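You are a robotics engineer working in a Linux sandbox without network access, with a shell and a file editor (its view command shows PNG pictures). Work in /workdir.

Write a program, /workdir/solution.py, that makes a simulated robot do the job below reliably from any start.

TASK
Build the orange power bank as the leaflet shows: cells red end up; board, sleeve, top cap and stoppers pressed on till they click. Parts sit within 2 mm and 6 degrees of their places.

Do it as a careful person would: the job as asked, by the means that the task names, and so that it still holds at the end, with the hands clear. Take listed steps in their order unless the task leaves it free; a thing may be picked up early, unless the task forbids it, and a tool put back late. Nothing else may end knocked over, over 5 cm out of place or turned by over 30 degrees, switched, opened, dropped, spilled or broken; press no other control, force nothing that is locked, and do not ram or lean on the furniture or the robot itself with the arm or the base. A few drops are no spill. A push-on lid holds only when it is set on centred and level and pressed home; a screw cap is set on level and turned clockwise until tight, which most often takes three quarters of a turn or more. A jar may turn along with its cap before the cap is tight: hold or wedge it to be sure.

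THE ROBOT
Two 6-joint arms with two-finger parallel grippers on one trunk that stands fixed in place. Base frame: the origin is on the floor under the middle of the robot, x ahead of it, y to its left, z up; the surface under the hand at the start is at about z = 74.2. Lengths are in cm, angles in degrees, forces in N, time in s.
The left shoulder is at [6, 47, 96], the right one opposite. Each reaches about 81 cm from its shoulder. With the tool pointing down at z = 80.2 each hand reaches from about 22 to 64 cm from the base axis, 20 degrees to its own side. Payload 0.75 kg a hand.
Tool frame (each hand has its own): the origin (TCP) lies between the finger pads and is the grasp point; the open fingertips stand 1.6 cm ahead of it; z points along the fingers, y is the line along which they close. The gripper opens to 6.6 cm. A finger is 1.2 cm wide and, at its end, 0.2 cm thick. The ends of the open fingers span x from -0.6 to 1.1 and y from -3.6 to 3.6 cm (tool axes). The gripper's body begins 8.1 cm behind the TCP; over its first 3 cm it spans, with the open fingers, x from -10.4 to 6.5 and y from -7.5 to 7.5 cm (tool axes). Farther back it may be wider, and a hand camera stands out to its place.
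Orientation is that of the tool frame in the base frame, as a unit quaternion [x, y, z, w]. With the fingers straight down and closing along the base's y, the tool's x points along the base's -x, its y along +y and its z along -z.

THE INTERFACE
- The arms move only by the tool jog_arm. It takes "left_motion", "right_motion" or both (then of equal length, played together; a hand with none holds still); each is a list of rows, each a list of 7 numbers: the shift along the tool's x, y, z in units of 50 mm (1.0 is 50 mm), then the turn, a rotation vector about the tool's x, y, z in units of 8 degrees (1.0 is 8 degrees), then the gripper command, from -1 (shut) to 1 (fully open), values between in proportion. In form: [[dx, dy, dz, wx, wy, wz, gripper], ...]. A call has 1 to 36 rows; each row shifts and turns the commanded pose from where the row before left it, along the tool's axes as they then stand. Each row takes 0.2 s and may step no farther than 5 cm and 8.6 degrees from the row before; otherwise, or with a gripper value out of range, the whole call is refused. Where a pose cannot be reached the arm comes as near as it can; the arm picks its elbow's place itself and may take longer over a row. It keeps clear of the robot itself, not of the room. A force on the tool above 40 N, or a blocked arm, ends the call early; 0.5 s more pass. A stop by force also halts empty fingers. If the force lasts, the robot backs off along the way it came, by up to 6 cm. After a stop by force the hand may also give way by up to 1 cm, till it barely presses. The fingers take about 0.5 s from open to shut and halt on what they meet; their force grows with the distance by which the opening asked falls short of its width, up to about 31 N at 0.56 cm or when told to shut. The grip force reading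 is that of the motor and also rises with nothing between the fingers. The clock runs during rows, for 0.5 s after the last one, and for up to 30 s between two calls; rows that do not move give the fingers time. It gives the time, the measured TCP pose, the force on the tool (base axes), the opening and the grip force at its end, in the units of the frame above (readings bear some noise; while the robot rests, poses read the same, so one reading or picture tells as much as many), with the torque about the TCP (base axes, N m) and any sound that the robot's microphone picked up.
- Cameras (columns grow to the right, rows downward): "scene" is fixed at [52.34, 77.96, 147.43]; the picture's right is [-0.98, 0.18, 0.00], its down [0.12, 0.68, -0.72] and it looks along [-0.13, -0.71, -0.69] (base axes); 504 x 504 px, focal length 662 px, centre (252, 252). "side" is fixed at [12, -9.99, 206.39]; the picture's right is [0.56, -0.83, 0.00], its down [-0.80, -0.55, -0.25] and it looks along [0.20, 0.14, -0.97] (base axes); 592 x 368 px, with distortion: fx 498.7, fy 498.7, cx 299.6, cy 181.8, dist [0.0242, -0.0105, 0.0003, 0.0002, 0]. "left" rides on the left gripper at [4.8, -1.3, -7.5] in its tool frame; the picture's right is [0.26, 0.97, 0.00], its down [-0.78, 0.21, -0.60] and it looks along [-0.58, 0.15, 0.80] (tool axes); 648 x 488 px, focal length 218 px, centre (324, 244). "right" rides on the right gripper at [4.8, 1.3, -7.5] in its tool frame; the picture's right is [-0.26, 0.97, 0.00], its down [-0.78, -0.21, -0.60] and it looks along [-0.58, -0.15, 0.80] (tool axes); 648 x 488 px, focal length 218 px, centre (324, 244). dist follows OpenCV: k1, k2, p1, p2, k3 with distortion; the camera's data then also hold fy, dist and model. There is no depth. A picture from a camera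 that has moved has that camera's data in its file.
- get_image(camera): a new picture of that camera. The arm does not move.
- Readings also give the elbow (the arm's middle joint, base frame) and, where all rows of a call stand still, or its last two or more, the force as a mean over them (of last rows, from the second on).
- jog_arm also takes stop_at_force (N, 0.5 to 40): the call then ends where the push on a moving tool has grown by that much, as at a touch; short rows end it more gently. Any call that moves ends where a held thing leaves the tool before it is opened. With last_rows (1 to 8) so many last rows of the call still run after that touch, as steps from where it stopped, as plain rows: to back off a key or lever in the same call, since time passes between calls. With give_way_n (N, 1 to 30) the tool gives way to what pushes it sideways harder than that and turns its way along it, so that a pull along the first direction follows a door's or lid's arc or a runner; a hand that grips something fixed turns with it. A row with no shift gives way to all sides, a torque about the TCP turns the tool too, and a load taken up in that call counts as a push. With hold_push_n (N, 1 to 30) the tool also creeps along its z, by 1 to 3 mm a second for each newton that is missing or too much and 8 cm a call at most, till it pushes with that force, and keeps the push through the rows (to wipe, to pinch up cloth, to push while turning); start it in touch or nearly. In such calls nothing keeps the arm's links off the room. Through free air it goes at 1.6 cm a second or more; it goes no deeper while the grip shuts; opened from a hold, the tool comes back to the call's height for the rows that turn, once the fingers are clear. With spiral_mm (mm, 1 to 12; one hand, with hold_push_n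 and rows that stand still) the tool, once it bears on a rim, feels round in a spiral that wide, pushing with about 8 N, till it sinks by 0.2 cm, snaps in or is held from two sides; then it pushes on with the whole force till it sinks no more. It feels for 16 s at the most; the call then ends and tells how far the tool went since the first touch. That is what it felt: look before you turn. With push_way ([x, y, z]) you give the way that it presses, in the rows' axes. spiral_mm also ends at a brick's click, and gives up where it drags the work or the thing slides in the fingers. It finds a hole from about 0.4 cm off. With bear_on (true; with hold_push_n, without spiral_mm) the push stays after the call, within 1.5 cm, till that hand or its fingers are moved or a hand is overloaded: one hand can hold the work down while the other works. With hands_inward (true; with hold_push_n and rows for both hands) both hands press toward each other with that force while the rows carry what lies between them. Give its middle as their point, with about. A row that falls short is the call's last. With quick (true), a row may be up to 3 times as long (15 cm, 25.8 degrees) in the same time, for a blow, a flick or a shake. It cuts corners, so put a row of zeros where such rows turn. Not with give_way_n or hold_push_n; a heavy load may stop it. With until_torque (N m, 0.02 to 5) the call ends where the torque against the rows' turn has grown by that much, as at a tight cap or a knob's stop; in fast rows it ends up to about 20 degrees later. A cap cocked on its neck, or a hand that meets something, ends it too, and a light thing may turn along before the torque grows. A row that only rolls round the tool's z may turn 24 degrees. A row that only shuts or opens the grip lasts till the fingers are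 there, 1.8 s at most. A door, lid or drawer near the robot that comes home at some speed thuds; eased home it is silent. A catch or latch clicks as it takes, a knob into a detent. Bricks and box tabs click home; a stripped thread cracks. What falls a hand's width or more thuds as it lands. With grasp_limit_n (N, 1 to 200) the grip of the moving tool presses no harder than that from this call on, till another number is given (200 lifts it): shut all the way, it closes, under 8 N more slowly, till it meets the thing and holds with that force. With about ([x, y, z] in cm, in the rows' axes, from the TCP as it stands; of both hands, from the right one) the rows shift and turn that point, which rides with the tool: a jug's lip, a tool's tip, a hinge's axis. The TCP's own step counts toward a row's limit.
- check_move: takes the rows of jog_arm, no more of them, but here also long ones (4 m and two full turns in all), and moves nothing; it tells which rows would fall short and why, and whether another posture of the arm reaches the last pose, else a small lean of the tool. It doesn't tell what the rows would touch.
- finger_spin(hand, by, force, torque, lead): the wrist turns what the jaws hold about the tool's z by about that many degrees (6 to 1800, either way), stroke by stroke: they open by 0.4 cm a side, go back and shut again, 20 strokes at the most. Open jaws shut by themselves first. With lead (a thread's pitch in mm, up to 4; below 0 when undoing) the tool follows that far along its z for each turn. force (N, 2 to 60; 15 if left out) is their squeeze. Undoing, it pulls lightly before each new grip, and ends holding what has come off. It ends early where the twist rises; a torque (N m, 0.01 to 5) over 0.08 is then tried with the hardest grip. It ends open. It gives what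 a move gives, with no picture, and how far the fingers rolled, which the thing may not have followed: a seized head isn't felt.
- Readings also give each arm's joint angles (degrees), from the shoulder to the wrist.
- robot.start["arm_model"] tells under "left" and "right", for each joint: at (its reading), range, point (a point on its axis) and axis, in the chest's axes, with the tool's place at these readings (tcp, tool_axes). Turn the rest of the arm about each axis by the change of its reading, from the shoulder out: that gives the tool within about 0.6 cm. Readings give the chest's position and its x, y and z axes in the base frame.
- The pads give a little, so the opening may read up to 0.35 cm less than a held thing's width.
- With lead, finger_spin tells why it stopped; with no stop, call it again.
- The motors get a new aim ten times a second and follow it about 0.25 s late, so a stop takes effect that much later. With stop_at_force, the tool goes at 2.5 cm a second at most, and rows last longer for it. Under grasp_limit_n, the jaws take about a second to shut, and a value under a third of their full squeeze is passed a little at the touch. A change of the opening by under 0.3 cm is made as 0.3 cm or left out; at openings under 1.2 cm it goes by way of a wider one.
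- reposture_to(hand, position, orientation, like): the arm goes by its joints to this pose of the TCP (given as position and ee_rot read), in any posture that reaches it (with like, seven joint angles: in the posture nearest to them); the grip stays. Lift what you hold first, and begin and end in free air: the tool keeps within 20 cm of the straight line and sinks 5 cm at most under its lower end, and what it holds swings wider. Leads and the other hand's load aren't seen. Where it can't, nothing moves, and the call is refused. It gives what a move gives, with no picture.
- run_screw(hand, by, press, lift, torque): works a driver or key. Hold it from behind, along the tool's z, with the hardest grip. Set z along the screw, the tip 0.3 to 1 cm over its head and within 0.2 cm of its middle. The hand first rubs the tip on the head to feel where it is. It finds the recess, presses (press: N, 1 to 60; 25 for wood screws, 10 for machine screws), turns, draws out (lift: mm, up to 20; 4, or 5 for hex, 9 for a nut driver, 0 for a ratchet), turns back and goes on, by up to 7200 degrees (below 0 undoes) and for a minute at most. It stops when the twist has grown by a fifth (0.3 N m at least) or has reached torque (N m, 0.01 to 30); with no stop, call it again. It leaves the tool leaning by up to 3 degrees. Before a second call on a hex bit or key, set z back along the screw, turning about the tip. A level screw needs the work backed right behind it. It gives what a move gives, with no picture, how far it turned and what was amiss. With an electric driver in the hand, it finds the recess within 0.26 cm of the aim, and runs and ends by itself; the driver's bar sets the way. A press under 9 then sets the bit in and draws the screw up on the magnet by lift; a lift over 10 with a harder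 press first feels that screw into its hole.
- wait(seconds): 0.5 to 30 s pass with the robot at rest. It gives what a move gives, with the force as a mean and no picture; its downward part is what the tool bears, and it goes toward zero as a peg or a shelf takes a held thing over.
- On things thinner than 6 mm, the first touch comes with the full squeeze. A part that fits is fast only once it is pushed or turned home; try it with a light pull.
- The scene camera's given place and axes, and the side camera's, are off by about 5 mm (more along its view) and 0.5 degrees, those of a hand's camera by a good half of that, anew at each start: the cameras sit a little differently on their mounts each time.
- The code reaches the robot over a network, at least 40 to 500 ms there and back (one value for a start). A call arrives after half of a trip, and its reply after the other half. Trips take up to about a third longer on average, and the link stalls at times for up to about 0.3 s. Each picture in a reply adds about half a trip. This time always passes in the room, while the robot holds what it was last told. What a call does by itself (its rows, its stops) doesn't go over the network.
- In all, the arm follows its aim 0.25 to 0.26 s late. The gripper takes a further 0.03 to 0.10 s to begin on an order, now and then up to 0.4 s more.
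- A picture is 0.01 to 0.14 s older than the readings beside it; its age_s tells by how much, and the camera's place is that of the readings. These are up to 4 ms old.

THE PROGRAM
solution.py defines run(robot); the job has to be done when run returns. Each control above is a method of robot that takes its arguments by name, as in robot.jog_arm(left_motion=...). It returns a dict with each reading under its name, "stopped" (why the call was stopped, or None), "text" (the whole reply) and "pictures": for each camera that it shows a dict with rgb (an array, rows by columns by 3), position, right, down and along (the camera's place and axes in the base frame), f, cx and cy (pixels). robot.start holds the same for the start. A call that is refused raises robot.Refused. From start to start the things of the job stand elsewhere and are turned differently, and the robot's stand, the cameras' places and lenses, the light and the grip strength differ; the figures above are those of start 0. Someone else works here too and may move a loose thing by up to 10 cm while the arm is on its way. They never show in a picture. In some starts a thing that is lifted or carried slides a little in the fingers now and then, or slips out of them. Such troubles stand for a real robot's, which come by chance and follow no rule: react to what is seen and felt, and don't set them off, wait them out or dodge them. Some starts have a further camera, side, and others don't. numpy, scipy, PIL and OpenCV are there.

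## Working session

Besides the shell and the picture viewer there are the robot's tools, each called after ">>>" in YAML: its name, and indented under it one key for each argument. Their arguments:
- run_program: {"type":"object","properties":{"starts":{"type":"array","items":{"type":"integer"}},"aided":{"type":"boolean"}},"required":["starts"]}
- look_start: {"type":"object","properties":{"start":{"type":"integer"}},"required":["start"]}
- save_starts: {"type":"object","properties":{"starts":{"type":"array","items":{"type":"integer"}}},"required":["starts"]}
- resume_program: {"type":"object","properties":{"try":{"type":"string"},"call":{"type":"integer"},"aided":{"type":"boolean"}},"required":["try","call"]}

Start 0 reads:
t: 0.0
left_position: [36.18, 20.93, 104.82]
left_ee_rot: [0.001, 1.0, 0.006, -0.006]
left_force: [-0.6, 0.0, -0.1]
left_ft_torque: [0.03, -0.06, 0.0]
left_opening: 6.59
left_gripper_force: 0.1
left_joint angles: [40.9, 8.3, 0.0, 81.7, -0.1, 90.9, 40.7]
left_elbow: [13.79, 40.32, 124.8]
right_position: [34.62, -6.67, 101.8]
right_ee_rot: [-0.002, 1.0, -0.007, -0.004]
right_force: [-0.8, -0.2, -0.6]
right_ft_torque: [0.04, -0.05, 0.0]
right_opening: 6.59
right_gripper_force: 0.1
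right_joint angles: [54.7, 29.4, 0.0, 55.8, 0.0, 95.9, 54.4]
right_elbow: [17.51, -30.8, 119.21]
chest position: [0.01, 0.0, 96.01]
chest axes: [[1.0, -0.0002, 0.0], [0.0002, 1.0, 0.0], [0.0, 0.0, 1.0]]
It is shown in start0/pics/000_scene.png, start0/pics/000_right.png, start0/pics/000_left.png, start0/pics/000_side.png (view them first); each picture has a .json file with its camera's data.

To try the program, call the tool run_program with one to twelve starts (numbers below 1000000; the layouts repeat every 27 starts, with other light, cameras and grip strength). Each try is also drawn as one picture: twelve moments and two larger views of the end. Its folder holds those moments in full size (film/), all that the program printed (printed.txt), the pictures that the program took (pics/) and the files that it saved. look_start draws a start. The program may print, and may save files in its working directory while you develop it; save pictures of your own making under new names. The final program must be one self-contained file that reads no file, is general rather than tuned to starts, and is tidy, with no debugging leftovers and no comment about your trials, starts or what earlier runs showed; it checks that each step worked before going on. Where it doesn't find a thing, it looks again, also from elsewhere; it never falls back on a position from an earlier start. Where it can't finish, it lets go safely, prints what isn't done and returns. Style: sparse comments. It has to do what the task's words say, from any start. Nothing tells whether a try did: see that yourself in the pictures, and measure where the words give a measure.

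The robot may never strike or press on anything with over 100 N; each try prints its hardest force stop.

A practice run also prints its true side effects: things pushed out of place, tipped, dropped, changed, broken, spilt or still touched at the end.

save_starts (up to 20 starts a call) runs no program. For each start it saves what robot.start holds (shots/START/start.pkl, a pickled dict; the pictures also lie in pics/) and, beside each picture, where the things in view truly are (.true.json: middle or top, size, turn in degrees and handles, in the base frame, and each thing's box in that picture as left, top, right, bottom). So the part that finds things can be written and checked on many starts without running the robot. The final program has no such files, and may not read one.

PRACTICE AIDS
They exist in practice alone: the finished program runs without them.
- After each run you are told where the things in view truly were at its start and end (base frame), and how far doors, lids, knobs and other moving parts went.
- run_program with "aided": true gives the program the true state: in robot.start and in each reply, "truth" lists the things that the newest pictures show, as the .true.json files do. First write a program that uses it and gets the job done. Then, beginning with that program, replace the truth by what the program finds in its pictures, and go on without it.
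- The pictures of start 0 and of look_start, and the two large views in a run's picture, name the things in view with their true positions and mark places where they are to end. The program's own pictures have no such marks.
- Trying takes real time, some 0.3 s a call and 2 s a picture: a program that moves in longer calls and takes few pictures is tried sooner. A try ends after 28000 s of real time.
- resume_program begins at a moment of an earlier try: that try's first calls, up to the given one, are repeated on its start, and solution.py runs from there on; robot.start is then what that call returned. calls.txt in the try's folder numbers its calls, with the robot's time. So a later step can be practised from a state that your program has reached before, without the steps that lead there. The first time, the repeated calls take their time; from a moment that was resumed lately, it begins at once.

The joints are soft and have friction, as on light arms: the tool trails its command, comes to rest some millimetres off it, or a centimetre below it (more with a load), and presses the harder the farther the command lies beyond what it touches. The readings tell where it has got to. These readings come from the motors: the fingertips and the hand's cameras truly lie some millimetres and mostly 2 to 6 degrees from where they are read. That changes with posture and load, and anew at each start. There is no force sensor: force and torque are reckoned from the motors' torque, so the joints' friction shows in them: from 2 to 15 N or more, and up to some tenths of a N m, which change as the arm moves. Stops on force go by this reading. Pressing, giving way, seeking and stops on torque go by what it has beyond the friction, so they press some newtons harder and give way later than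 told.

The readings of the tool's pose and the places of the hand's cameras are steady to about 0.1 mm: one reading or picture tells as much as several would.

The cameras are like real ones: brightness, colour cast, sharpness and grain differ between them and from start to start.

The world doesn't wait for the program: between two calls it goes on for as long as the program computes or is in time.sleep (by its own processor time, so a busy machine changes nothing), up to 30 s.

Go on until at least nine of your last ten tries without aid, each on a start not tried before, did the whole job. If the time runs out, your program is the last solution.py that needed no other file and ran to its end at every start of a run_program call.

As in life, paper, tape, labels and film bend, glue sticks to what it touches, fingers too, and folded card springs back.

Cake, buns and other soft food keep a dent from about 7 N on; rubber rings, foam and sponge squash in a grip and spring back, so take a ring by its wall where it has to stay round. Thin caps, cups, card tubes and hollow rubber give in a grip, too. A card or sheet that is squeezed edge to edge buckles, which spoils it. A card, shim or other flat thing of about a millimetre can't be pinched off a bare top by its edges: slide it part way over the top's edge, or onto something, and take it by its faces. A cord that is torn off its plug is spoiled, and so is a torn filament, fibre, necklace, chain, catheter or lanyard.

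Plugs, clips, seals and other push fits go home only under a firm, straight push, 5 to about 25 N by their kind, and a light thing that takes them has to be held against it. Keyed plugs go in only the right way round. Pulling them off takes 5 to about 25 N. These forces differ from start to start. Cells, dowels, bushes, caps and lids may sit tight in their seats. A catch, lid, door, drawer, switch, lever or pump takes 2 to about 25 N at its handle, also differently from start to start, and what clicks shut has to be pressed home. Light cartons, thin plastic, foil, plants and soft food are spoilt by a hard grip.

```bash
cd /workdir; ls -laR . | head -50; cat start0/pics/*.json; nproc; free -g; python3 -c "import cv2, scipy, numpy; print(cv2.__version__, scipy.__version__, numpy.__version__)"
```

```text
.:
total 16
drwxr-xr-x  4 agent agent 4096 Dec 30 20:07 .
drwxr-xr-x 22 root  root  4096 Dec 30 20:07 ..
drwxr-xr-x  2 agent agent 4096 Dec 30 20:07 pics
drwxr-xr-x  3 agent agent 4096 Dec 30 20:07 start0

./pics:
total 8
drwxr-xr-x 2 agent agent 4096 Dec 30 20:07 .
drwxr-xr-x 4 agent agent 4096 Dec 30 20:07 ..

./start0:
total 12
drwxr-xr-x 3 agent agent 4096 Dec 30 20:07 .
drwxr-xr-x 4 agent agent 4096 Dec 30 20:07 ..
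drwxr-xr-x 2 agent agent 4096 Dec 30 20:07 pics

./start0/pics:
total 1676
drwxr-xr-x 2 agent agent   4096 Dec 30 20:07 .
drwxr-xr-x 3 agent agent   4096 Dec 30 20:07 ..
-rw-r--r-- 1 agent agent    194 Jan  1  1970 000_left.json
-rw-r--r-- 1 agent agent 487553 Jan  1  1970 000_left.png
-rw-r--r-- 1 agent agent    197 Jan  1  1970 000_right.json
-rw-r--r-- 1 agent agent 456734 Jan  1  1970 000_right.png
-rw-r--r-- 1 agent agent    196 Jan  1  1970 000_scene.json
-rw-r--r-- 1 agent agent 401070 Jan  1  1970 000_scene.png
-rw-r--r-- 1 agent agent    273 Jan  1  1970 000_side.json
-rw-r--r-- 1 agent agent 339252 Jan  1  1970 000_side.png
{"position": [31.46, 19.64, 112.26], "right": [-0.2525, 0.9674, 0.0161], "down": [0.7834, 0.1946, 0.5903], "along": [0.568, 0.1617, -0.807], "f": 218.4, "cx": 324.0, "cy": 244.0, "age_s": 0.039}{"position": [29.94, -5.23, 109.25], "right": [0.2545, 0.967, -0.0147], "down": [0.7811, -0.1966, 0.5926], "along": [0.5702, -0.1623, -0.8053], "f": 218.4, "cx": 324.0, "cy": 244.0, "age_s": 0.031}{"position": [52.34, 77.96, 147.43], "right": [-0.9843, 0.1763, 0.0], "down": [0.1215, 0.6786, -0.7244], "along": [-0.1277, -0.7131, -0.6894], "f": 662.1, "cx": 252.0, "cy": 252.0, "age_s": 0.036}{"position": [12.0, -9.99, 206.39], "right": [0.5635, -0.8261, 0.0], "down": [-0.8006, -0.5461, -0.2464], "along": [0.2036, 0.1389, -0.9692], "f": 498.7, "cx": 299.6, "cy": 181.8, "fy": 498.7, "dist": [0.0242, -0.0105, 0.0003, 0.0002, 0], "model": "radial", "age_s": 0.039}2
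               total        used        free      shared  buff/cache   available
Mem:               3           0           3           0           0           3
Swap:              0           0           0
4.12.0 1.16.1 2.3.5
```

View /workdir/start0/pics/000_scene.png

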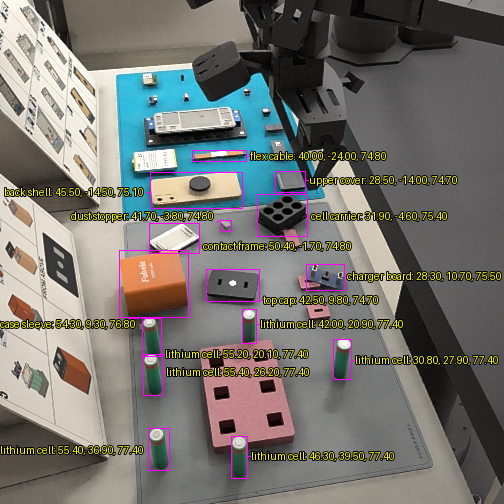

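View /workdir/start0/pics/000_right.png

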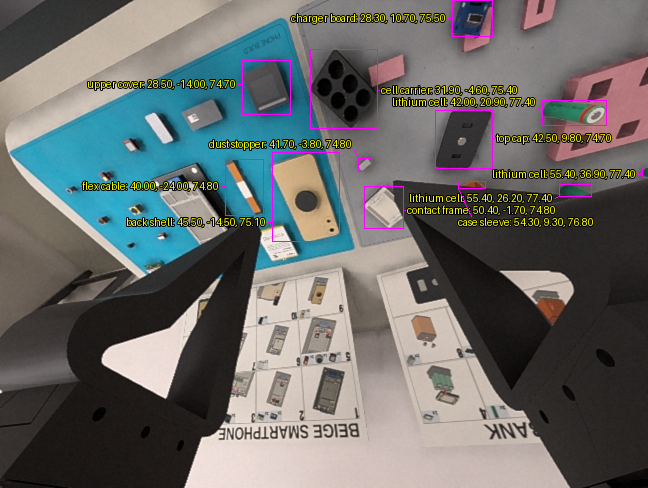

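View /workdir/start0/pics/000_left.png

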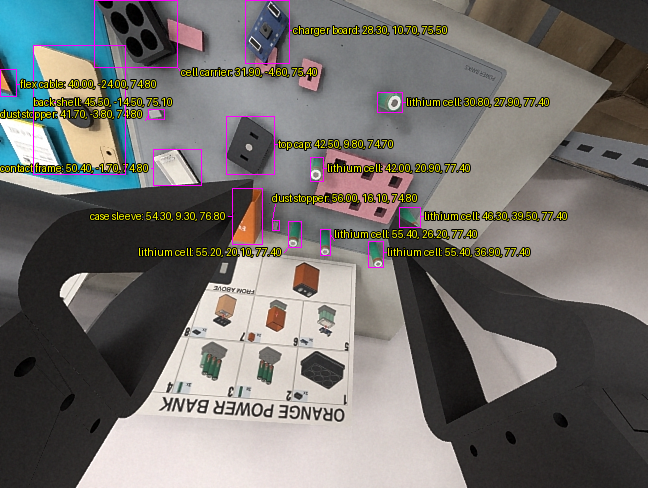

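View /workdir/start0/pics/000_side.png

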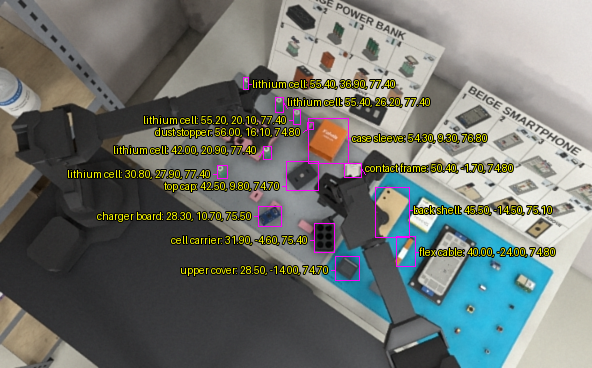

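>>> save_starts:
  starts: [0,1,2,3,4,5,6,7,8,9,10,11,12,13,14,15,16,17,18,19]

```text
shots/0: start.pkl, pics/000_scene.true.json, pics/000_right.true.json, pics/000_left.true.json, pics/000_side.true.json
shots/1: start.pkl, pics/000_scene.true.json, pics/000_right.true.json, pics/000_left.true.json, pics/000_side.true.json
shots/2: start.pkl, pics/000_scene.true.json, pics/000_right.true.json, pics/000_left.true.json, pics/000_side.true.json
shots/3: start.pkl, pics/000_scene.true.json, pics/000_right.true.json, pics/000_left.true.json, pics/000_side.true.json
shots/4: start.pkl, pics/000_scene.true.json, pics/000_right.true.json, pics/000_left.true.json, pics/000_side.true.json
shots/5: start.pkl, pics/000_scene.true.json, pics/000_right.true.json, pics/000_left.true.json, pics/000_side.true.json
shots/6: start.pkl, pics/000_scene.true.json, pics/000_right.true.json, pics/000_left.true.json, pics/000_side.true.json
shots/7: start.pkl, pics/000_scene.true.json, pics/000_right.true.json, pics/000_left.true.json, pics/000_side.true.json
shots/8: start.pkl, pics/000_scene.true.json, pics/000_right.true.json, pics/000_left.true.json, pics/000_side.true.json
shots/9: start.pkl, pics/000_scene.true.json, pics/000_right.true.json, pics/000_left.true.json, pics/000_side.true.json
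shots/10: start.pkl, pics/000_scene.true.json, pics/000_right.true.json, pics/000_left.true.json, pics/000_side.true.json
shots/11: start.pkl, pics/000_scene.true.json, pics/000_right.true.json, pics/000_left.true.json, pics/000_side.true.json
shots/12: start.pkl, pics/000_scene.true.json, pics/000_right.true.json, pics/000_left.true.json, pics/000_side.true.json
shots/13: start.pkl, pics/000_scene.true.json, pics/000_right.true.json, pics/000_left.true.json, pics/000_side.true.json
shots/14: start.pkl, pics/000_scene.true.json, pics/000_right.true.json, pics/000_left.true.json, pics/000_side.true.json
shots/15: start.pkl, pics/000_scene.true.json, pics/000_right.true.json, pics/000_left.true.json, pics/000_side.true.json
shots/16: start.pkl, pics/000_scene.true.json, pics/000_right.true.json, pics/000_left.true.json, pics/000_side.true.json
shots/17: start.pkl, pics/000_scene.true.json, pics/000_right.true.json, pics/000_left.true.json, pics/000_side.true.json
shots/18: start.pkl, pics/000_scene.true.json, pics/000_right.true.json, pics/000_left.true.json, pics/000_side.true.json
shots/19: start.pkl, pics/000_scene.true.json, pics/000_right.true.json, pics/000_left.true.json, pics/000_side.true.json
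```

```bash
cd /workdir; ls -R shots | head -40; ls pics | head
```

```text
shots:
0
1
10
11
12
13
14
15
16
17
18
19
2
3
4
5
6
7
8
9

shots/0:
pics
start.pkl

shots/0/pics:
000_left.json
000_left.png
000_left.true.json
000_right.json
000_right.png
000_right.true.json
000_scene.json
000_scene.png
000_scene.true.json
000_side.json
000_side.png
000_side.true.json
```

```bash
cd /workdir; cat shots/0/pics/000_scene.true.json; echo; echo; cat shots/0/pics/000_left.true.json; python3 -c "
import pickle
d=pickle.load(open('shots/0/start.pkl','rb'))
for k,v in d.items():
    if k=='pictures':
        for c,p in v.items(): print(c,{a:(b.shape if hasattr(b,'shape') and b.size>20 else b) for a,b in p.items()})
    else: print(k,v)
"
```

```text
{"time_s": 0.0, "things": [{"name": "cell carrier", "centre": [31.9, -4.6, 75.4], "size": [7.4, 5.2, 2.4], "yaw": 33.0, "tilt": 0, "foot_top_z": [74.2, 76.6], "box": [257, 194, 307, 236]}, {"name": "lithium cell", "centre": [55.4, 36.9, 77.4], "size": [1.8, 1.8, 6.5], "yaw": 174.0, "tilt": 0, "foot_top_z": [74.2, 80.7], "box": [148, 428, 169, 470]}, {"name": "lithium cell", "centre": [55.4, 26.2, 77.4], "size": [1.8, 1.8, 6.5], "yaw": 161.0, "tilt": 0, "foot_top_z": [74.2, 80.7], "box": [143, 354, 162, 395]}, {"name": "lithium cell", "centre": [55.2, 20.1, 77.4], "size": [1.8, 1.8, 6.5], "yaw": 93.0, "tilt": 0, "foot_top_z": [74.2, 80.7], "box": [142, 318, 161, 356]}, {"name": "lithium cell", "centre": [46.3, 39.5, 77.4], "size": [1.8, 1.8, 6.5], "yaw": 140.0, "tilt": 0, "foot_top_z": [74.2, 80.7], "box": [231, 436, 247, 478]}, {"name": "lithium cell", "centre": [30.8, 27.9, 77.4], "size": [1.8, 1.8, 6.5], "yaw": 52.0, "tilt": 0, "foot_top_z": [74.2, 80.7], "box": [333, 339, 351, 379]}, {"name": "lithium cell", "centre": [42.0, 20.9, 77.4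], "size": [1.8, 1.8, 6.5], "yaw": -39.0, "tilt": 0, "foot_top_z": [74.2, 80.7], "box": [242, 309, 256, 343]}, {"name": "contact frame", "centre": [50.4, -1.7, 74.8], "size": [6.9, 4.7, 1.2], "yaw": -148.0, "tilt": 0, "foot_top_z": [74.2, 75.4], "box": [149, 223, 199, 253]}, {"name": "charger board", "centre": [28.3, 10.7, 75.5], "size": [5.6, 3.0, 1.6], "yaw": -25.0, "tilt": 10, "foot_top_z": [74.2, 76.8], "box": [306, 264, 344, 290]}, {"name": "case sleeve", "centre": [54.3, 9.3, 76.8], "size": [7.4, 5.2, 8.7], "yaw": 95.0, "tilt": 90, "foot_top_z": [74.2, 79.4], "box": [119, 250, 188, 317]}, {"name": "top cap", "centre": [42.5, 9.8, 74.7], "size": [7.4, 5.2, 1.0], "yaw": 162.0, "tilt": 0, "foot_top_z": [74.2, 75.2], "box": [206, 269, 259, 301]}, {"name": "dust stopper", "centre": [41.7, -3.8, 74.8], "size": [1.0, 1.8, 1.2], "yaw": 25.0, "tilt": 0, "foot_top_z": [74.2, 75.4], "box": [220, 220, 231, 231]}, {"name": "dust stopper", "centre": [56.0, 16.1, 74.8], "size": [1.0, 1.8, 1.2], "yaw": -92.0, "tilt": 0, "foot_top_z": [74.2, 75.4]}, {"name": "upper cover", "centre": [28.5, -14.0, 74.7], "size": [4.8, 4.5, 0.6], "yaw": -90.0, "tilt": 0, "foot_top_z": [74.4, 75.0], "box": [275, 171, 305, 192]}, {"name": "back shell", "centre": [45.5, -14.5, 75.1], "size": [7.2, 15.6, 1.9], "yaw": -90.0, "tilt": 0, "foot_top_z": [74.2, 76.1], "box": [150, 172, 242, 208]}, {"name": "flex cable", "centre": [40.0, -24.0, 74.8], "size": [1.4, 10.1, 0.6], "yaw": -90.0, "tilt": 0, "foot_top_z": [74.5, 75.1], "box": [192, 150, 246, 161]}]}

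{"time_s": 0.0, "things": [{"name": "cell carrier", "centre": [31.9, -4.6, 75.4], "size": [7.4, 5.2, 2.4], "yaw": 33.0, "tilt": 0, "foot_top_z": [74.2, 76.6], "box": [94, 0, 177, 67]}, {"name": "lithium cell", "centre": [55.4, 36.9, 77.4], "size": [1.8, 1.8, 6.5], "yaw": 174.0, "tilt": 0, "foot_top_z": [74.2, 80.7], "box": [368, 241, 383, 267]}, {"name": "lithium cell", "centre": [55.4, 26.2, 77.4], "size": [1.8, 1.8, 6.5], "yaw": 161.0, "tilt": 0, "foot_top_z": [74.2, 80.7], "box": [320, 229, 330, 255]}, {"name": "lithium cell", "centre": [55.2, 20.1, 77.4], "size": [1.8, 1.8, 6.5], "yaw": 93.0, "tilt": 0, "foot_top_z": [74.2, 80.7], "box": [288, 221, 301, 247]}, {"name": "lithium cell", "centre": [46.3, 39.5, 77.4], "size": [1.8, 1.8, 6.5], "yaw": 140.0, "tilt": 0, "foot_top_z": [74.2, 80.7], "box": [399, 207, 420, 227]}, {"name": "lithium cell", "centre": [30.8, 27.9, 77.4], "size": [1.8, 1.8, 6.5], "yaw": 52.0, "tilt": 0, "foot_top_z": [74.2, 80.7], "box": [377, 92, 402, 112]}, {"name": "lithium cell", "centre": [42.0, 20.9, 77.4], "size": [1.8, 1.8, 6.5], "yaw": -39.0, "tilt": 0, "foot_top_z": [74.2, 80.7], "box": [310, 157, 323, 181]}, {"name": "contact frame", "centre": [50.4, -1.7, 74.8], "size": [6.9, 4.7, 1.2], "yaw": -148.0, "tilt": 0, "foot_top_z": [74.2, 75.4], "box": [153, 149, 201, 185]}, {"name": "charger board", "centre": [28.3, 10.7, 75.5], "size": [5.6, 3.0, 1.6], "yaw": -25.0, "tilt": 10, "foot_top_z": [74.2, 76.8], "box": [245, 0, 289, 63]}, {"name": "case sleeve", "centre": [54.3, 9.3, 76.8], "size": [7.4, 5.2, 8.7], "yaw": 95.0, "tilt": 90, "foot_top_z": [74.2, 79.4], "box": [232, 188, 262, 244]}, {"name": "top cap", "centre": [42.5, 9.8, 74.7], "size": [7.4, 5.2, 1.0], "yaw": 162.0, "tilt": 0, "foot_top_z": [74.2, 75.2], "box": [226, 116, 274, 174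]}, {"name": "dust stopper", "centre": [41.7, -3.8, 74.8], "size": [1.0, 1.8, 1.2], "yaw": 25.0, "tilt": 0, "foot_top_z": [74.2, 75.4], "box": [148, 109, 164, 119]}, {"name": "dust stopper", "centre": [56.0, 16.1, 74.8], "size": [1.0, 1.8, 1.2], "yaw": -92.0, "tilt": 0, "foot_top_z": [74.2, 75.4], "box": [272, 220, 279, 230]}, {"name": "upper cover", "centre": [28.5, -14.0, 74.7], "size": [4.8, 4.5, 0.6], "yaw": -90.0, "tilt": 0, "foot_top_z": [74.4, 75.0]}, {"name": "back shell", "centre": [45.5, -14.5, 75.1], "size": [7.2, 15.6, 1.9], "yaw": -90.0, "tilt": 0, "foot_top_z": [74.2, 76.1], "box": [33, 45, 125, 174]}, {"name": "flex cable", "centre": [40.0, -24.0, 74.8], "size": [1.4, 10.1, 0.6], "yaw": -90.0, "tilt": 0, "foot_top_z": [74.5, 75.1], "box": [0, 69, 16, 96]}]}stopped None
text t: 0.0
left_position: [36.18, 20.93, 104.82]
left_ee_rot: [0.001, 1.0, 0.006, -0.006]
left_force: [-0.6, 0.0, -0.1]
left_ft_torque: [0.03, -0.06, 0.0]
left_opening: 6.59
left_gripper_force: 0.1
left_joint angles: [40.9, 8.3, 0.0, 81.7, -0.1, 90.9, 40.7]
left_elbow: [13.79, 40.32, 124.8]
right_position: [34.62, -6.67, 101.8]
right_ee_rot: [-0.002, 1.0, -0.007, -0.004]
right_force: [-0.8, -0.2, -0.6]
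right_ft_torque: [0.04, -0.05, 0.0]
right_opening: 6.59
right_gripper_force: 0.1
right_joint angles: [54.7, 29.4, 0.0, 55.8, 0.0, 95.9, 54.4]
right_elbow: [17.51, -30.8, 119.21]
chest position: [0.01, 0.0, 96.01]
chest axes: [[1.0, -0.0002, 0.0], [0.0002, 1.0, 0.0], [0.0, 0.0, 1.0]]
t 0.0
left_position [36.18, 20.93, 104.82]
left_ee_rot [0.001, 1.0, 0.006, -0.006]
left_force [-0.6, 0.0, -0.1]
left_ft_torque [0.03, -0.06, 0.0]
left_opening 6.59
left_gripper_force 0.1
left_joint angles [40.9, 8.3, 0.0, 81.7, -0.1, 90.9, 40.7]
left_elbow [13.79, 40.32, 124.8]
right_position [34.62, -6.67, 101.8]
right_ee_rot [-0.002, 1.0, -0.007, -0.004]
right_force [-0.8, -0.2, -0.6]
right_ft_torque [0.04, -0.05, 0.0]
right_opening 6.59
right_gripper_force 0.1
right_joint angles [54.7, 29.4, 0.0, 55.8, 0.0, 95.9, 54.4]
right_elbow [17.51, -30.8, 119.21]
chest position [0.01, 0.0, 96.01]
chest axes [[1.0, -0.0002, 0.0], [0.0002, 1.0, 0.0], [0.0, 0.0, 1.0]]
scene {'position': array([ 52.34,  77.96, 147.43]), 'right': array([-0.9843,  0.1763,  0.    ]), 'down': array([ 0.1215,  0.6786, -0.7244]), 'along': array([-0.1277, -0.7131, -0.6894]), 'f': 662.1, 'cx': 252.0, 'cy': 252.0, 'age_s': 0.036, 'rgb': (504, 504, 3)}
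right {'position': array([ 29.94,  -5.23, 109.25]), 'right': array([ 0.2545,  0.967 , -0.0147]), 'down': array([ 0.7811, -0.1966,  0.5926]), 'along': array([ 0.5702, -0.1623, -0.8053]), 'f': 218.4, 'cx': 324.0, 'cy': 244.0, 'age_s': 0.031, 'rgb': (488, 648, 3)}
left {'position': array([ 31.46,  19.64, 112.26]), 'right': array([-0.2525,  0.9674,  0.0161]), 'down': array([0.7834, 0.1946, 0.5903]), 'along': array([ 0.568 ,  0.1617, -0.807 ]), 'f': 218.4, 'cx': 324.0, 'cy': 244.0, 'age_s': 0.039, 'rgb': (488, 648, 3)}
side {'position': array([ 12.  ,  -9.99, 206.39]), 'right': array([ 0.5635, -0.8261,  0.    ]), 'down': array([-0.8006, -0.5461, -0.2464]), 'along': array([ 0.2036,  0.1389, -0.9692]), 'f': 498.7, 'cx': 299.6, 'cy': 181.8, 'fy': 498.7, 'dist': array([ 0.0242, -0.0105,  0.0003,  0.0002,  0.    ]), 'model': 'radial', 'age_s': 0.039, 'rgb': (368, 592, 3)}
arm_model {'left': {'at': [40.88, 8.34, 0.01, 81.74, -0.06, 90.93, 40.73], 'range': [[-175.0, 175.0], [-104.0, 70.0], [0.0, 0.0], [2.0, 178.0], [-175.0, 175.0], [-105.0, 126.0], [-175.0, 175.0]], 'point': [[6.0, 47.0, -4.8], [6.0, 47.0, 0.0], [6.0, 47.0, 0.0], [13.74, 40.3, 28.82], [28.86, 27.21, 28.79], [36.42, 20.66, 28.78], [36.29, 20.79, 18.31]], 'axis': [[0.0, 0.0, -1.0], [0.6545, 0.756, 0.0], [0.0, 0.0, 0.0], [0.6545, 0.756, 0.0], [-0.756, 0.6545, 0.0014], [0.6545, 0.756, 0.001], [0.0126, -0.0122, 0.9998]], 'slides': [False, False, False, False, False, False, False], 'tcp': [36.18, 20.9, 8.81], 'tool_axes': [[-0.9999, 0.0019, 0.0119], [0.002, 0.9999, 0.0122], [-0.0118, 0.0122, -0.9999]]}, 'right': {'at': [54.65, 29.37, 0.0, 55.76, -0.03, 95.85, 54.43], 'range': [[-175.0, 175.0], [-104.0, 70.0], [0.0, 0.0], [2.0, 178.0], [-175.0, 175.0], [-105.0, 126.0], [-175.0, 175.0]], 'point': [[6.0, -47.0, -4.81], [6.0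, -47.0, 0.0], [6.0, -47.0, 0.0], [17.51, -30.77, 23.22], [29.04, -14.51, 24.92], [34.81, -6.38, 25.77], [34.71, -6.53, 15.3]], 'axis': [[0.0, 0.0, 1.0], [-0.8157, 0.5785, 0.0], [0.0, 0.0, 0.0], [-0.8157, 0.5785, 0.0], [0.5764, 0.8127, 0.0849], [-0.8157, 0.5785, -0.0005], [-0.0095, -0.0142, -0.9999]], 'slides': [False, False, False, False, False, False, False], 'tcp': [34.62, -6.67, 5.8], 'tool_axes': [[-1.0, -0.0031, 0.0088], [-0.0032, 0.9999, -0.0142], [-0.0087, -0.0142, -0.9999]]}}
```

>>> save_starts:
  starts: [20,21,22,23,24,25,26]

```text
shots/20: start.pkl, pics/000_scene.true.json, pics/000_right.true.json, pics/000_left.true.json, pics/000_side.true.json
shots/21: start.pkl, pics/000_scene.true.json, pics/000_right.true.json, pics/000_left.true.json, pics/000_side.true.json
shots/22: start.pkl, pics/000_scene.true.json, pics/000_right.true.json, pics/000_left.true.json, pics/000_side.true.json
shots/23: start.pkl, pics/000_scene.true.json, pics/000_right.true.json, pics/000_left.true.json, pics/000_side.true.json
shots/24: start.pkl, pics/000_scene.true.json, pics/000_right.true.json, pics/000_left.true.json, pics/000_side.true.json
shots/25: start.pkl, pics/000_scene.true.json, pics/000_right.true.json, pics/000_left.true.json, pics/000_side.true.json
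shots/26: start.pkl, pics/000_scene.true.json, pics/000_right.true.json, pics/000_left.true.json, pics/000_side.true.json
```

```bash
cd /workdir; mkdir -p v; cat > mont.py <<'E'
import sys, cv2, numpy as np
def mont(files,out,cols=3,scale=1.0,crop=None):
    ims=[]
    for f in files:
        im=cv2.imread(f) if isinstance(f,str) else f
        if im is None: continue
        if crop: im=im[crop[1]:crop[3],crop[0]:crop[2]]
        im=cv2.resize(im,None,fx=scale,fy=scale,interpolation=cv2.INTER_CUBIC if scale>1 else cv2.INTER_AREA)
        if isinstance(f,str): cv2.putText(im,'/'.join(f.split('/')[-3:]).replace('/pics',''),(3,12),0,0.4,(0,255,255),1)
        ims.append(im)
    h=max(i.shape[0] for i in ims); w=max(i.shape[1] for i in ims)
    rows=(len(ims)+cols-1)//cols
    M=np.zeros((rows*h,cols*w,3),np.uint8)
    for k,i in enumerate(ims):
        M[(k//cols)*h:(k//cols)*h+i.shape[0],(k%cols)*w:(k%cols)*w+i.shape[1]]=i
    cv2.imwrite(out,M)
E
python3 -c "
from mont import *
mont([f'shots/{i}/pics/000_scene.png' for i in range(12)],'v/a.png',4,0.9)
im=cv2.imread('shots/0/pics/000_left.png')[240:440,140:380]
im=cv2.rotate(im,cv2.ROTATE_180)
cv2.imwrite('v/b.png',cv2.resize(im,None,fx=5,fy=5,interpolation=cv2.INTER_CUBIC))
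"
python3 - <<'E'
import json,pickle
for s in range(27):
    d=pickle.load(open(f'/workdir/shots/{s}/start.pkl','rb'))
    T={}
    for c in d['pictures']:
        for t in json.load(open(f'/workdir/shots/{s}/pics/000_{c}.true.json'))['things']:
            T[(t['name'],tuple(t['centre']))]=t
    print(s,list(d['pictures']),d['left_position'],d['right_position'],d['chest position'],d['pictures']['scene']['position'],d['pictures']['scene']['f'],d['pictures']['scene']['rgb'].shape, d['pictures']['left']['f'], d['pictures']['right']['f'],d['pictures']['left']['rgb'].shape)
    print('    ',' | '.join(f"{k[0].split()[-1]} {k[1]} {t['yaw']:.0f}/{t['tilt']}" for k,t in T.items() if k[0].split()[-1] in('carrier','frame','board','sleeve','cap','stopper') ))
E
```

```text
0 ['scene', 'right', 'left', 'side'] [36.18, 20.93, 104.82] [34.62, -6.67, 101.8] [0.01, 0.0, 96.01] [ 52.34  77.96 147.43] 662.1 (504, 504, 3) 218.4 218.4 (488, 648, 3)
     carrier (31.9, -4.6, 75.4) 33/0 | frame (50.4, -1.7, 74.8) -148/0 | board (28.3, 10.7, 75.5) -25/10 | sleeve (54.3, 9.3, 76.8) 95/90 | cap (42.5, 9.8, 74.7) 162/0 | stopper (41.7, -3.8, 74.8) 25/0 | stopper (56.0, 16.1, 74.8) -92/0
1 ['scene', 'right', 'left', 'side'] [34.1, 24.12, 107.88] [27.91, -7.29, 106.38] [0.01, -0.0, 96.0] [ 36.99 -50.37 133.96] 477.8 (504, 504, 3) 218.4 218.4 (488, 648, 3)
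     carrier (39.0, 13.7, 75.4) 165/0 | frame (43.5, -3.8, 74.8) 92/0 | board (30.0, -5.9, 75.0) -165/0 | sleeve (53.8, 14.1, 76.8) -70/90 | cap (26.7, 6.1, 74.7) 161/0 | stopper (37.7, 33.1, 74.8) 150/0 | stopper (53.4, 5.8, 74.8) 57/0
2 ['scene', 'right', 'left', 'side'] [34.05, 36.92, 107.6] [35.2, 0.08, 95.37] [-0.01, 0.0, 96.0] [  8.72  -5.93 159.1 ] 612.6 (504, 504, 3) 218.4 218.4 (488, 648, 3)
     carrier (50.7, 20.3, 75.4) -93/0 | frame (33.8, 27.5, 74.8) -63/0 | board (62.2, 17.0, 75.0) -151/0 | sleeve (54.9, 1.6, 76.8) -77/90 | cap (36.1, 39.4, 74.7) -23/0 | stopper (54.9, 43.8, 74.8) -125/0 | stopper (43.8, 20.5, 74.8) 59/0
3 ['scene', 'right', 'left', 'side'] [41.22, 38.71, 104.78] [35.01, -3.62, 95.49] [0.0, 0.0, 95.99] [ 67.98  80.8  140.01] 606.4 (504, 504, 3) 218.4 218.4 (488, 648, 3)
     carrier (39.5, 17.4, 75.4) 106/0 | frame (43.7, 6.6, 74.8) -14/0 | board (32.6, 8.2, 75.5) -36/10 | sleeve (54.0, -2.3, 76.8) -60/90 | cap (39.8, 42.7, 74.7) -106/0 | stopper (34.7, 1.9, 74.8) 169/0 | stopper (24.4, 27.3, 74.8) 36/0
4 ['scene', 'right', 'left', 'side'] [46.57, 37.2, 99.51] [28.08, -6.34, 105.88] [-0.01, 0.01, 96.02] [ 62.85 -48.69 136.24] 599.0 (504, 504, 3) 218.4 218.4 (488, 648, 3)
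     carrier (53.9, -3.7, 75.4) -165/0 | frame (34.9, -4.7, 74.8) -167/0 | board (45.1, 6.9, 75.0) -131/0 | sleeve (57.8, 19.4, 76.8) -120/90 | cap (27.7, 31.7, 74.7) 133/0 | stopper (43.3, 0.8, 74.8) 152/0 | stopper (59.1, 7.5, 74.7) 89/12
5 ['scene', 'right', 'left', 'side'] [35.48, 22.04, 106.58] [32.3, -13.98, 100.25] [0.01, 0.01, 96.01] [ 56.33  63.7  151.77] 583.8 (504, 504, 3) 218.4 218.4 (488, 648, 3)
     carrier (55.5, -2.9, 75.4) 105/0 | frame (27.3, 24.2, 74.8) -177/0 | board (34.4, -2.6, 75.4) -51/8 | sleeve (56.4, 16.3, 76.8) -123/90 | cap (44.8, 11.9, 74.7) 116/0 | stopper (34.9, 22.5, 74.8) -157/0 | stopper (37.4, 4.9, 74.8) -148/0
6 ['scene', 'right', 'left', 'side'] [34.66, 23.32, 105.29] [28.43, -4.81, 103.21] [-0.0, 0.0, 96.0] [ 51.95  69.69 160.36] 499.0 (504, 504, 3) 218.4 218.4 (488, 648, 3)
     carrier (45.9, 17.2, 75.4) -125/0 | frame (42.4, 1.8, 74.8) -73/0 | board (42.6, -6.7, 75.0) -155/0 | sleeve (57.3, 2.9, 76.8) 89/90 | cap (38.2, 34.2, 74.7) -176/0 | stopper (29.1, 2.5, 74.8) -42/0 | stopper (57.5, 14.1, 74.8) -80/0
7 ['scene', 'right', 'left', 'side'] [42.63, 40.52, 101.43] [28.78, 2.15, 98.82] [-0.02, -0.0, 95.99] [ 49.6  -49.08 140.76] 610.5 (504, 504, 3) 218.4 218.4 (488, 648, 3)
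     carrier (33.2, 33.3, 75.4) -108/0 | frame (42.5, 18.4, 74.8) -88/0 | board (41.4, 8.8, 75.0) -170/0 | sleeve (44.0, -1.3, 76.8) -105/90 | cap (55.9, 35.2, 74.7) 76/0 | stopper (46.9, 6.0, 74.8) 32/0 | stopper (59.4, 6.0, 74.5) -9/90
8 ['scene', 'right', 'left', 'side'] [34.75, 27.78, 100.21] [28.46, -4.72, 104.33] [0.0, -0.01, 96.02] [ 57.24 -34.56 149.79] 592.4 (504, 504, 3) 218.4 218.4 (488, 648, 3)
     carrier (50.4, 9.6, 75.4) -52/0 | frame (39.6, 8.7, 74.8) -117/0 | board (36.3, 0.1, 75.7) -99/0 | sleeve (52.7, -2.3, 76.8) -55/90 | cap (35.7, 37.3, 74.7) 149/0 | stopper (29.2, 24.6, 74.8) 90/0 | stopper (58.1, 6.2, 74.8) -167/0
9 ['scene', 'right', 'left', 'side'] [35.0, 42.54, 106.65] [28.32, 4.91, 95.45] [-0.01, -0.02, 96.01] [ 77.   -40.61 134.07] 544.4 (504, 504, 3) 218.4 218.4 (488, 648, 3)
     carrier (35.0, 24.9, 75.4) -171/0 | frame (51.9, 7.3, 74.8) 38/0 | board (52.5, -2.3, 75.0) 170/0 | sleeve (39.5, -2.3, 76.8) -40/90 | cap (58.9, 40.8, 74.6) -81/3 | stopper (53.9, 19.0, 74.8) -10/0 | stopper (23.7, 34.4, 74.8) 16/0
10 ['scene', 'right', 'left', 'side'] [35.23, 22.29, 100.08] [28.04, -6.73, 107.69] [0.01, -0.01, 96.02] [ 73.6   54.76 154.42] 511.6 (504, 504, 3) 218.4 218.4 (488, 648, 3)
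     carrier (57.5, 22.6, 75.4) -103/0 | frame (45.1, 3.8, 74.8) 167/0 | board (40.1, 12.7, 75.0) -1/0 | sleeve (27.5, -4.8, 76.8) 166/90 | cap (27.4, 20.7, 74.7) 68/0 | stopper (50.3, 40.0, 74.8) 61/0 | stopper (46.7, 12.7, 74.8) -36/0
11 ['scene', 'right', 'left', 'side'] [34.46, 36.03, 102.2] [28.38, -5.15, 106.88] [0.0, 0.02, 96.0] [ 46.52 -38.8  152.55] 689.1 (504, 504, 3) 218.4 218.4 (488, 648, 3)
     carrier (55.5, 18.1, 75.4) -15/0 | frame (40.2, 25.8, 74.8) -53/0 | board (33.1, 8.9, 75.0) 81/0 | sleeve (55.0, 0.0, 76.8) -5/90 | cap (30.5, 18.9, 74.7) 90/0 | stopper (38.7, 14.8, 74.8) 87/0 | stopper (42.4, 12.7, 74.8) 3/0
12 ['scene', 'right', 'left', 'side'] [34.74, 30.67, 107.92] [28.35, -5.49, 108.0] [0.03, -0.01, 95.99] [ 33.32 -42.1  140.91] 614.4 (504, 504, 3) 218.4 218.4 (488, 648, 3)
     carrier (50.9, 15.5, 75.4) 19/0 | frame (52.0, 3.9, 74.8) -85/0 | board (38.9, 10.4, 75.0) -80/0 | sleeve (61.1, 5.8, 76.8) -90/90 | cap (46.3, 48.8, 74.7) 89/3 | stopper (37.7, -2.7, 74.8) -139/0 | stopper (44.7, 1.9, 74.8) 173/0
13 ['scene', 'right', 'left', 'side'] [45.25, 29.87, 99.79] [28.49, -4.69, 107.09] [-0.01, 0.01, 96.0] [ 50.47 -48.69 141.2 ] 692.4 (504, 504, 3) 218.4 218.4 (488, 648, 3)
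     carrier (50.1, 12.2, 75.4) 14/0 | frame (42.0, -0.1, 74.8) -103/0 | board (30.6, -2.7, 75.4) -50/18 | sleeve (58.1, -2.3, 76.8) 61/90 | cap (29.0, 32.3, 74.7) -103/0 | stopper (48.1, 2.1, 74.8) 65/0 | stopper (43.1, 6.8, 74.8) -63/0
14 ['scene', 'right', 'left', 'side'] [30.99, 31.9, 100.98] [28.86, 1.02, 103.45] [0.0, -0.0, 95.99] [ 56.08 -19.37 157.37] 591.7 (504, 504, 3) 218.4 218.4 (488, 648, 3)
     carrier (42.8, 19.0, 75.4) -141/0 | frame (53.5, 19.2, 74.8) 39/0 | board (31.3, 16.0, 75.7) 41/0 | sleeve (44.1, 7.7, 76.8) -84/90 | cap (53.5, 45.5, 74.7) 95/0 | stopper (26.1, 33.3, 74.8) 60/0 | stopper (28.8, 5.8, 74.8) -98/0
15 ['scene', 'right', 'left', 'side'] [43.4, 41.21, 106.95] [28.21, -5.94, 105.93] [0.0, -0.0, 96.0] [ 47.78 -23.64 154.71] 591.1 (504, 504, 3) 218.4 218.4 (488, 648, 3)
     carrier (32.7, 8.7, 75.4) 60/0 | frame (20.9, -0.6, 74.8) -169/0 | board (48.8, 23.4, 75.0) 144/0 | sleeve (47.3, 3.3, 76.8) -95/90 | cap (22.7, 32.6, 74.7) -66/0 | stopper (41.3, 20.5, 74.8) 45/0 | stopper (33.1, 26.8, 74.8) 34/0
16 ['scene', 'right', 'left', 'side'] [42.74, 29.0, 103.8] [28.52, -4.29, 108.48] [0.01, -0.01, 95.99] [ 34.22 -47.23 141.35] 583.2 (504, 504, 3) 218.4 218.4 (488, 648, 3)
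     carrier (38.7, 18.1, 75.4) 60/0 | frame (54.8, 19.5, 74.8) 5/0 | board (29.9, 22.1, 75.0) 15/0 | sleeve (55.0, -3.2, 76.8) -151/90 | cap (32.5, 39.8, 74.7) -177/0 | stopper (33.9, 11.2, 74.8) 111/0 | stopper (42.1, 1.9, 74.8) -36/0
17 ['scene', 'right', 'left', 'side'] [34.7, 23.26, 100.66] [34.4, -7.75, 101.69] [0.01, 0.01, 96.01] [ 59.29 -52.01 132.54] 586.4 (504, 504, 3) 218.4 218.4 (488, 648, 3)
     carrier (52.5, 6.3, 75.4) -178/0 | frame (33.0, -6.0, 74.8) 178/0 | board (27.7, 11.3, 75.4) 155/8 | sleeve (42.0, 14.3, 76.8) -176/90 | cap (29.9, 34.0, 74.7) -104/0 | stopper (51.6, 16.3, 74.8) -140/0 | stopper (57.0, 23.9, 74.8) 13/0
18 ['scene', 'right', 'left', 'side'] [38.83, 27.53, 103.11] [35.06, -3.46, 95.55] [0.01, 0.01, 95.99] [ 71.63 -34.37 140.67] 542.1 (504, 504, 3) 218.4 218.4 (488, 648, 3)
     carrier (54.4, 20.0, 75.4) -36/0 | frame (25.7, 8.9, 74.8) 68/0 | board (31.8, 22.1, 75.7) -5/0 | sleeve (38.1, 9.9, 76.8) 22/90 | cap (34.1, 34.9, 74.7) -107/0 | stopper (32.4, 0.7, 74.8) 90/0 | stopper (50.2, 6.4, 74.8) -103/0
19 ['scene', 'right', 'left', 'side'] [32.98, 30.38, 104.41] [34.96, -3.69, 95.55] [0.01, 0.0, 96.0] [ 42.69  89.92 132.02] 610.9 (504, 504, 3) 218.4 218.4 (488, 648, 3)
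     carrier (40.9, 18.7, 75.4) 175/0 | frame (41.2, -5.2, 74.8) -98/0 | board (37.9, 4.2, 75.0) -82/0 | sleeve (51.1, -0.9, 76.8) 86/90 | cap (54.6, 31.5, 74.7) 6/0 | stopper (30.1, 22.2, 74.8) -52/0 | stopper (52.3, 25.2, 74.8) -102/0
20 ['scene', 'right', 'left', 'side'] [33.28, 25.28, 108.17] [28.16, -6.43, 108.18] [-0.01, -0.0, 96.0] [ 62.32  62.7  153.23] 545.4 (504, 504, 3) 218.4 218.4 (488, 648, 3)
     carrier (37.9, 17.4, 75.4) 165/0 | frame (54.3, 18.6, 74.8) -56/0 | board (42.6, -1.7, 75.0) -165/0 | sleeve (50.9, 6.6, 76.8) 179/90 | cap (29.2, 39.2, 74.7) -131/0 | stopper (27.1, 26.8, 74.8) -16/0 | stopper (34.2, -1.0, 74.8) 87/0
21 ['scene', 'right', 'left', 'side'] [46.17, 37.48, 103.91] [34.9, -4.51, 100.24] [-0.0, 0.0, 95.99] [ 75.24 -27.76 152.12] 516.4 (504, 504, 3) 218.4 218.4 (488, 648, 3)
     carrier (47.1, 6.2, 75.4) -58/0 | frame (37.4, -3.1, 74.8) 174/0 | board (57.4, 4.0, 75.0) -17/0 | sleeve (55.8, 34.7, 76.8) -77/90 | cap (26.9, 22.2, 74.7) 91/0 | stopper (36.9, 5.1, 74.8) -152/0 | stopper (58.8, -2.0, 74.7) 0/92
22 ['scene', 'right', 'left', 'side'] [45.03, 37.37, 103.04] [34.57, -6.74, 100.51] [0.0, -0.01, 96.01] [ 70.04 -37.74 145.88] 604.7 (504, 504, 3) 218.4 218.4 (488, 648, 3)
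     carrier (45.6, 7.3, 75.4) 7/0 | frame (60.3, -4.5, 74.8) -20/0 | board (56.1, 16.6, 75.0) 98/0 | sleeve (59.0, 5.1, 76.8) 59/90 | cap (39.6, 24.1, 74.7) 36/0 | stopper (63.8, 15.9, 74.8) 62/0 | stopper (48.3, -6.0, 74.8) -122/0
23 ['scene', 'right', 'left', 'side'] [43.46, 29.94, 103.79] [28.57, -3.79, 105.32] [-0.0, -0.0, 95.99] [ 44.4  -35.72 148.22] 620.8 (504, 504, 3) 218.4 218.4 (488, 648, 3)
     carrier (42.5, 17.6, 75.4) -79/0 | frame (38.0, 4.9, 74.8) 0/0 | board (54.7, -0.8, 75.0) 174/0 | sleeve (55.4, 8.1, 76.8) -65/90 | cap (25.7, 28.7, 74.7) -80/0 | stopper (25.6, 1.7, 74.8) 176/0 | stopper (28.2, 12.2, 74.8) 171/0
24 ['scene', 'right', 'left', 'side'] [28.79, 38.0, 103.95] [35.17, 0.27, 95.42] [-0.0, 0.01, 95.99] [-36.01 -46.98 159.39] 692.4 (504, 504, 3) 218.4 218.4 (488, 648, 3)
     carrier (50.4, 22.9, 75.4) -152/0 | frame (46.6, 13.6, 74.8) -4/0 | board (35.7, 14.9, 75.0) 119/0 | sleeve (50.4, 3.0, 76.8) 132/90 | cap (29.3, 42.0, 74.7) 15/0 | stopper (32.8, 1.4, 74.8) 121/0 | stopper (27.9, 21.2, 74.8) -38/0
25 ['scene', 'right', 'left', 'side'] [41.61, 39.72, 107.32] [28.66, -3.28, 104.9] [0.0, -0.02, 96.01] [ 19.84 -47.05 135.53] 692.4 (504, 504, 3) 218.4 218.4 (488, 648, 3)
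     carrier (43.6, 10.2, 75.4) -98/0 | frame (55.4, 31.7, 74.8) 96/0 | board (42.0, -5.0, 75.0) 153/0 | sleeve (55.3, 15.3, 76.8) -99/90 | cap (33.8, 28.6, 74.7) -109/0 | stopper (25.5, 35.1, 74.8) 53/0 | stopper (28.5, 1.9, 74.8) 141/0
26 ['scene', 'right', 'left', 'side'] [32.22, 26.67, 108.44] [34.6, -6.39, 98.25] [0.0, 0.0, 95.99] [ 68.54  57.17 154.84] 548.1 (504, 504, 3) 218.4 218.4 (488, 648, 3)
     carrier (47.6, 1.4, 75.4) -173/0 | frame (34.2, 24.9, 74.8) 52/0 | board (56.1, -3.7, 75.0) -173/0 | sleeve (43.0, 12.7, 76.8) 7/90 | cap (33.0, 37.6, 74.7) -145/0 | stopper (51.9, 11.4, 74.8) -173/0 | stopper (54.9, 31.3, 74.8) -74/0
```

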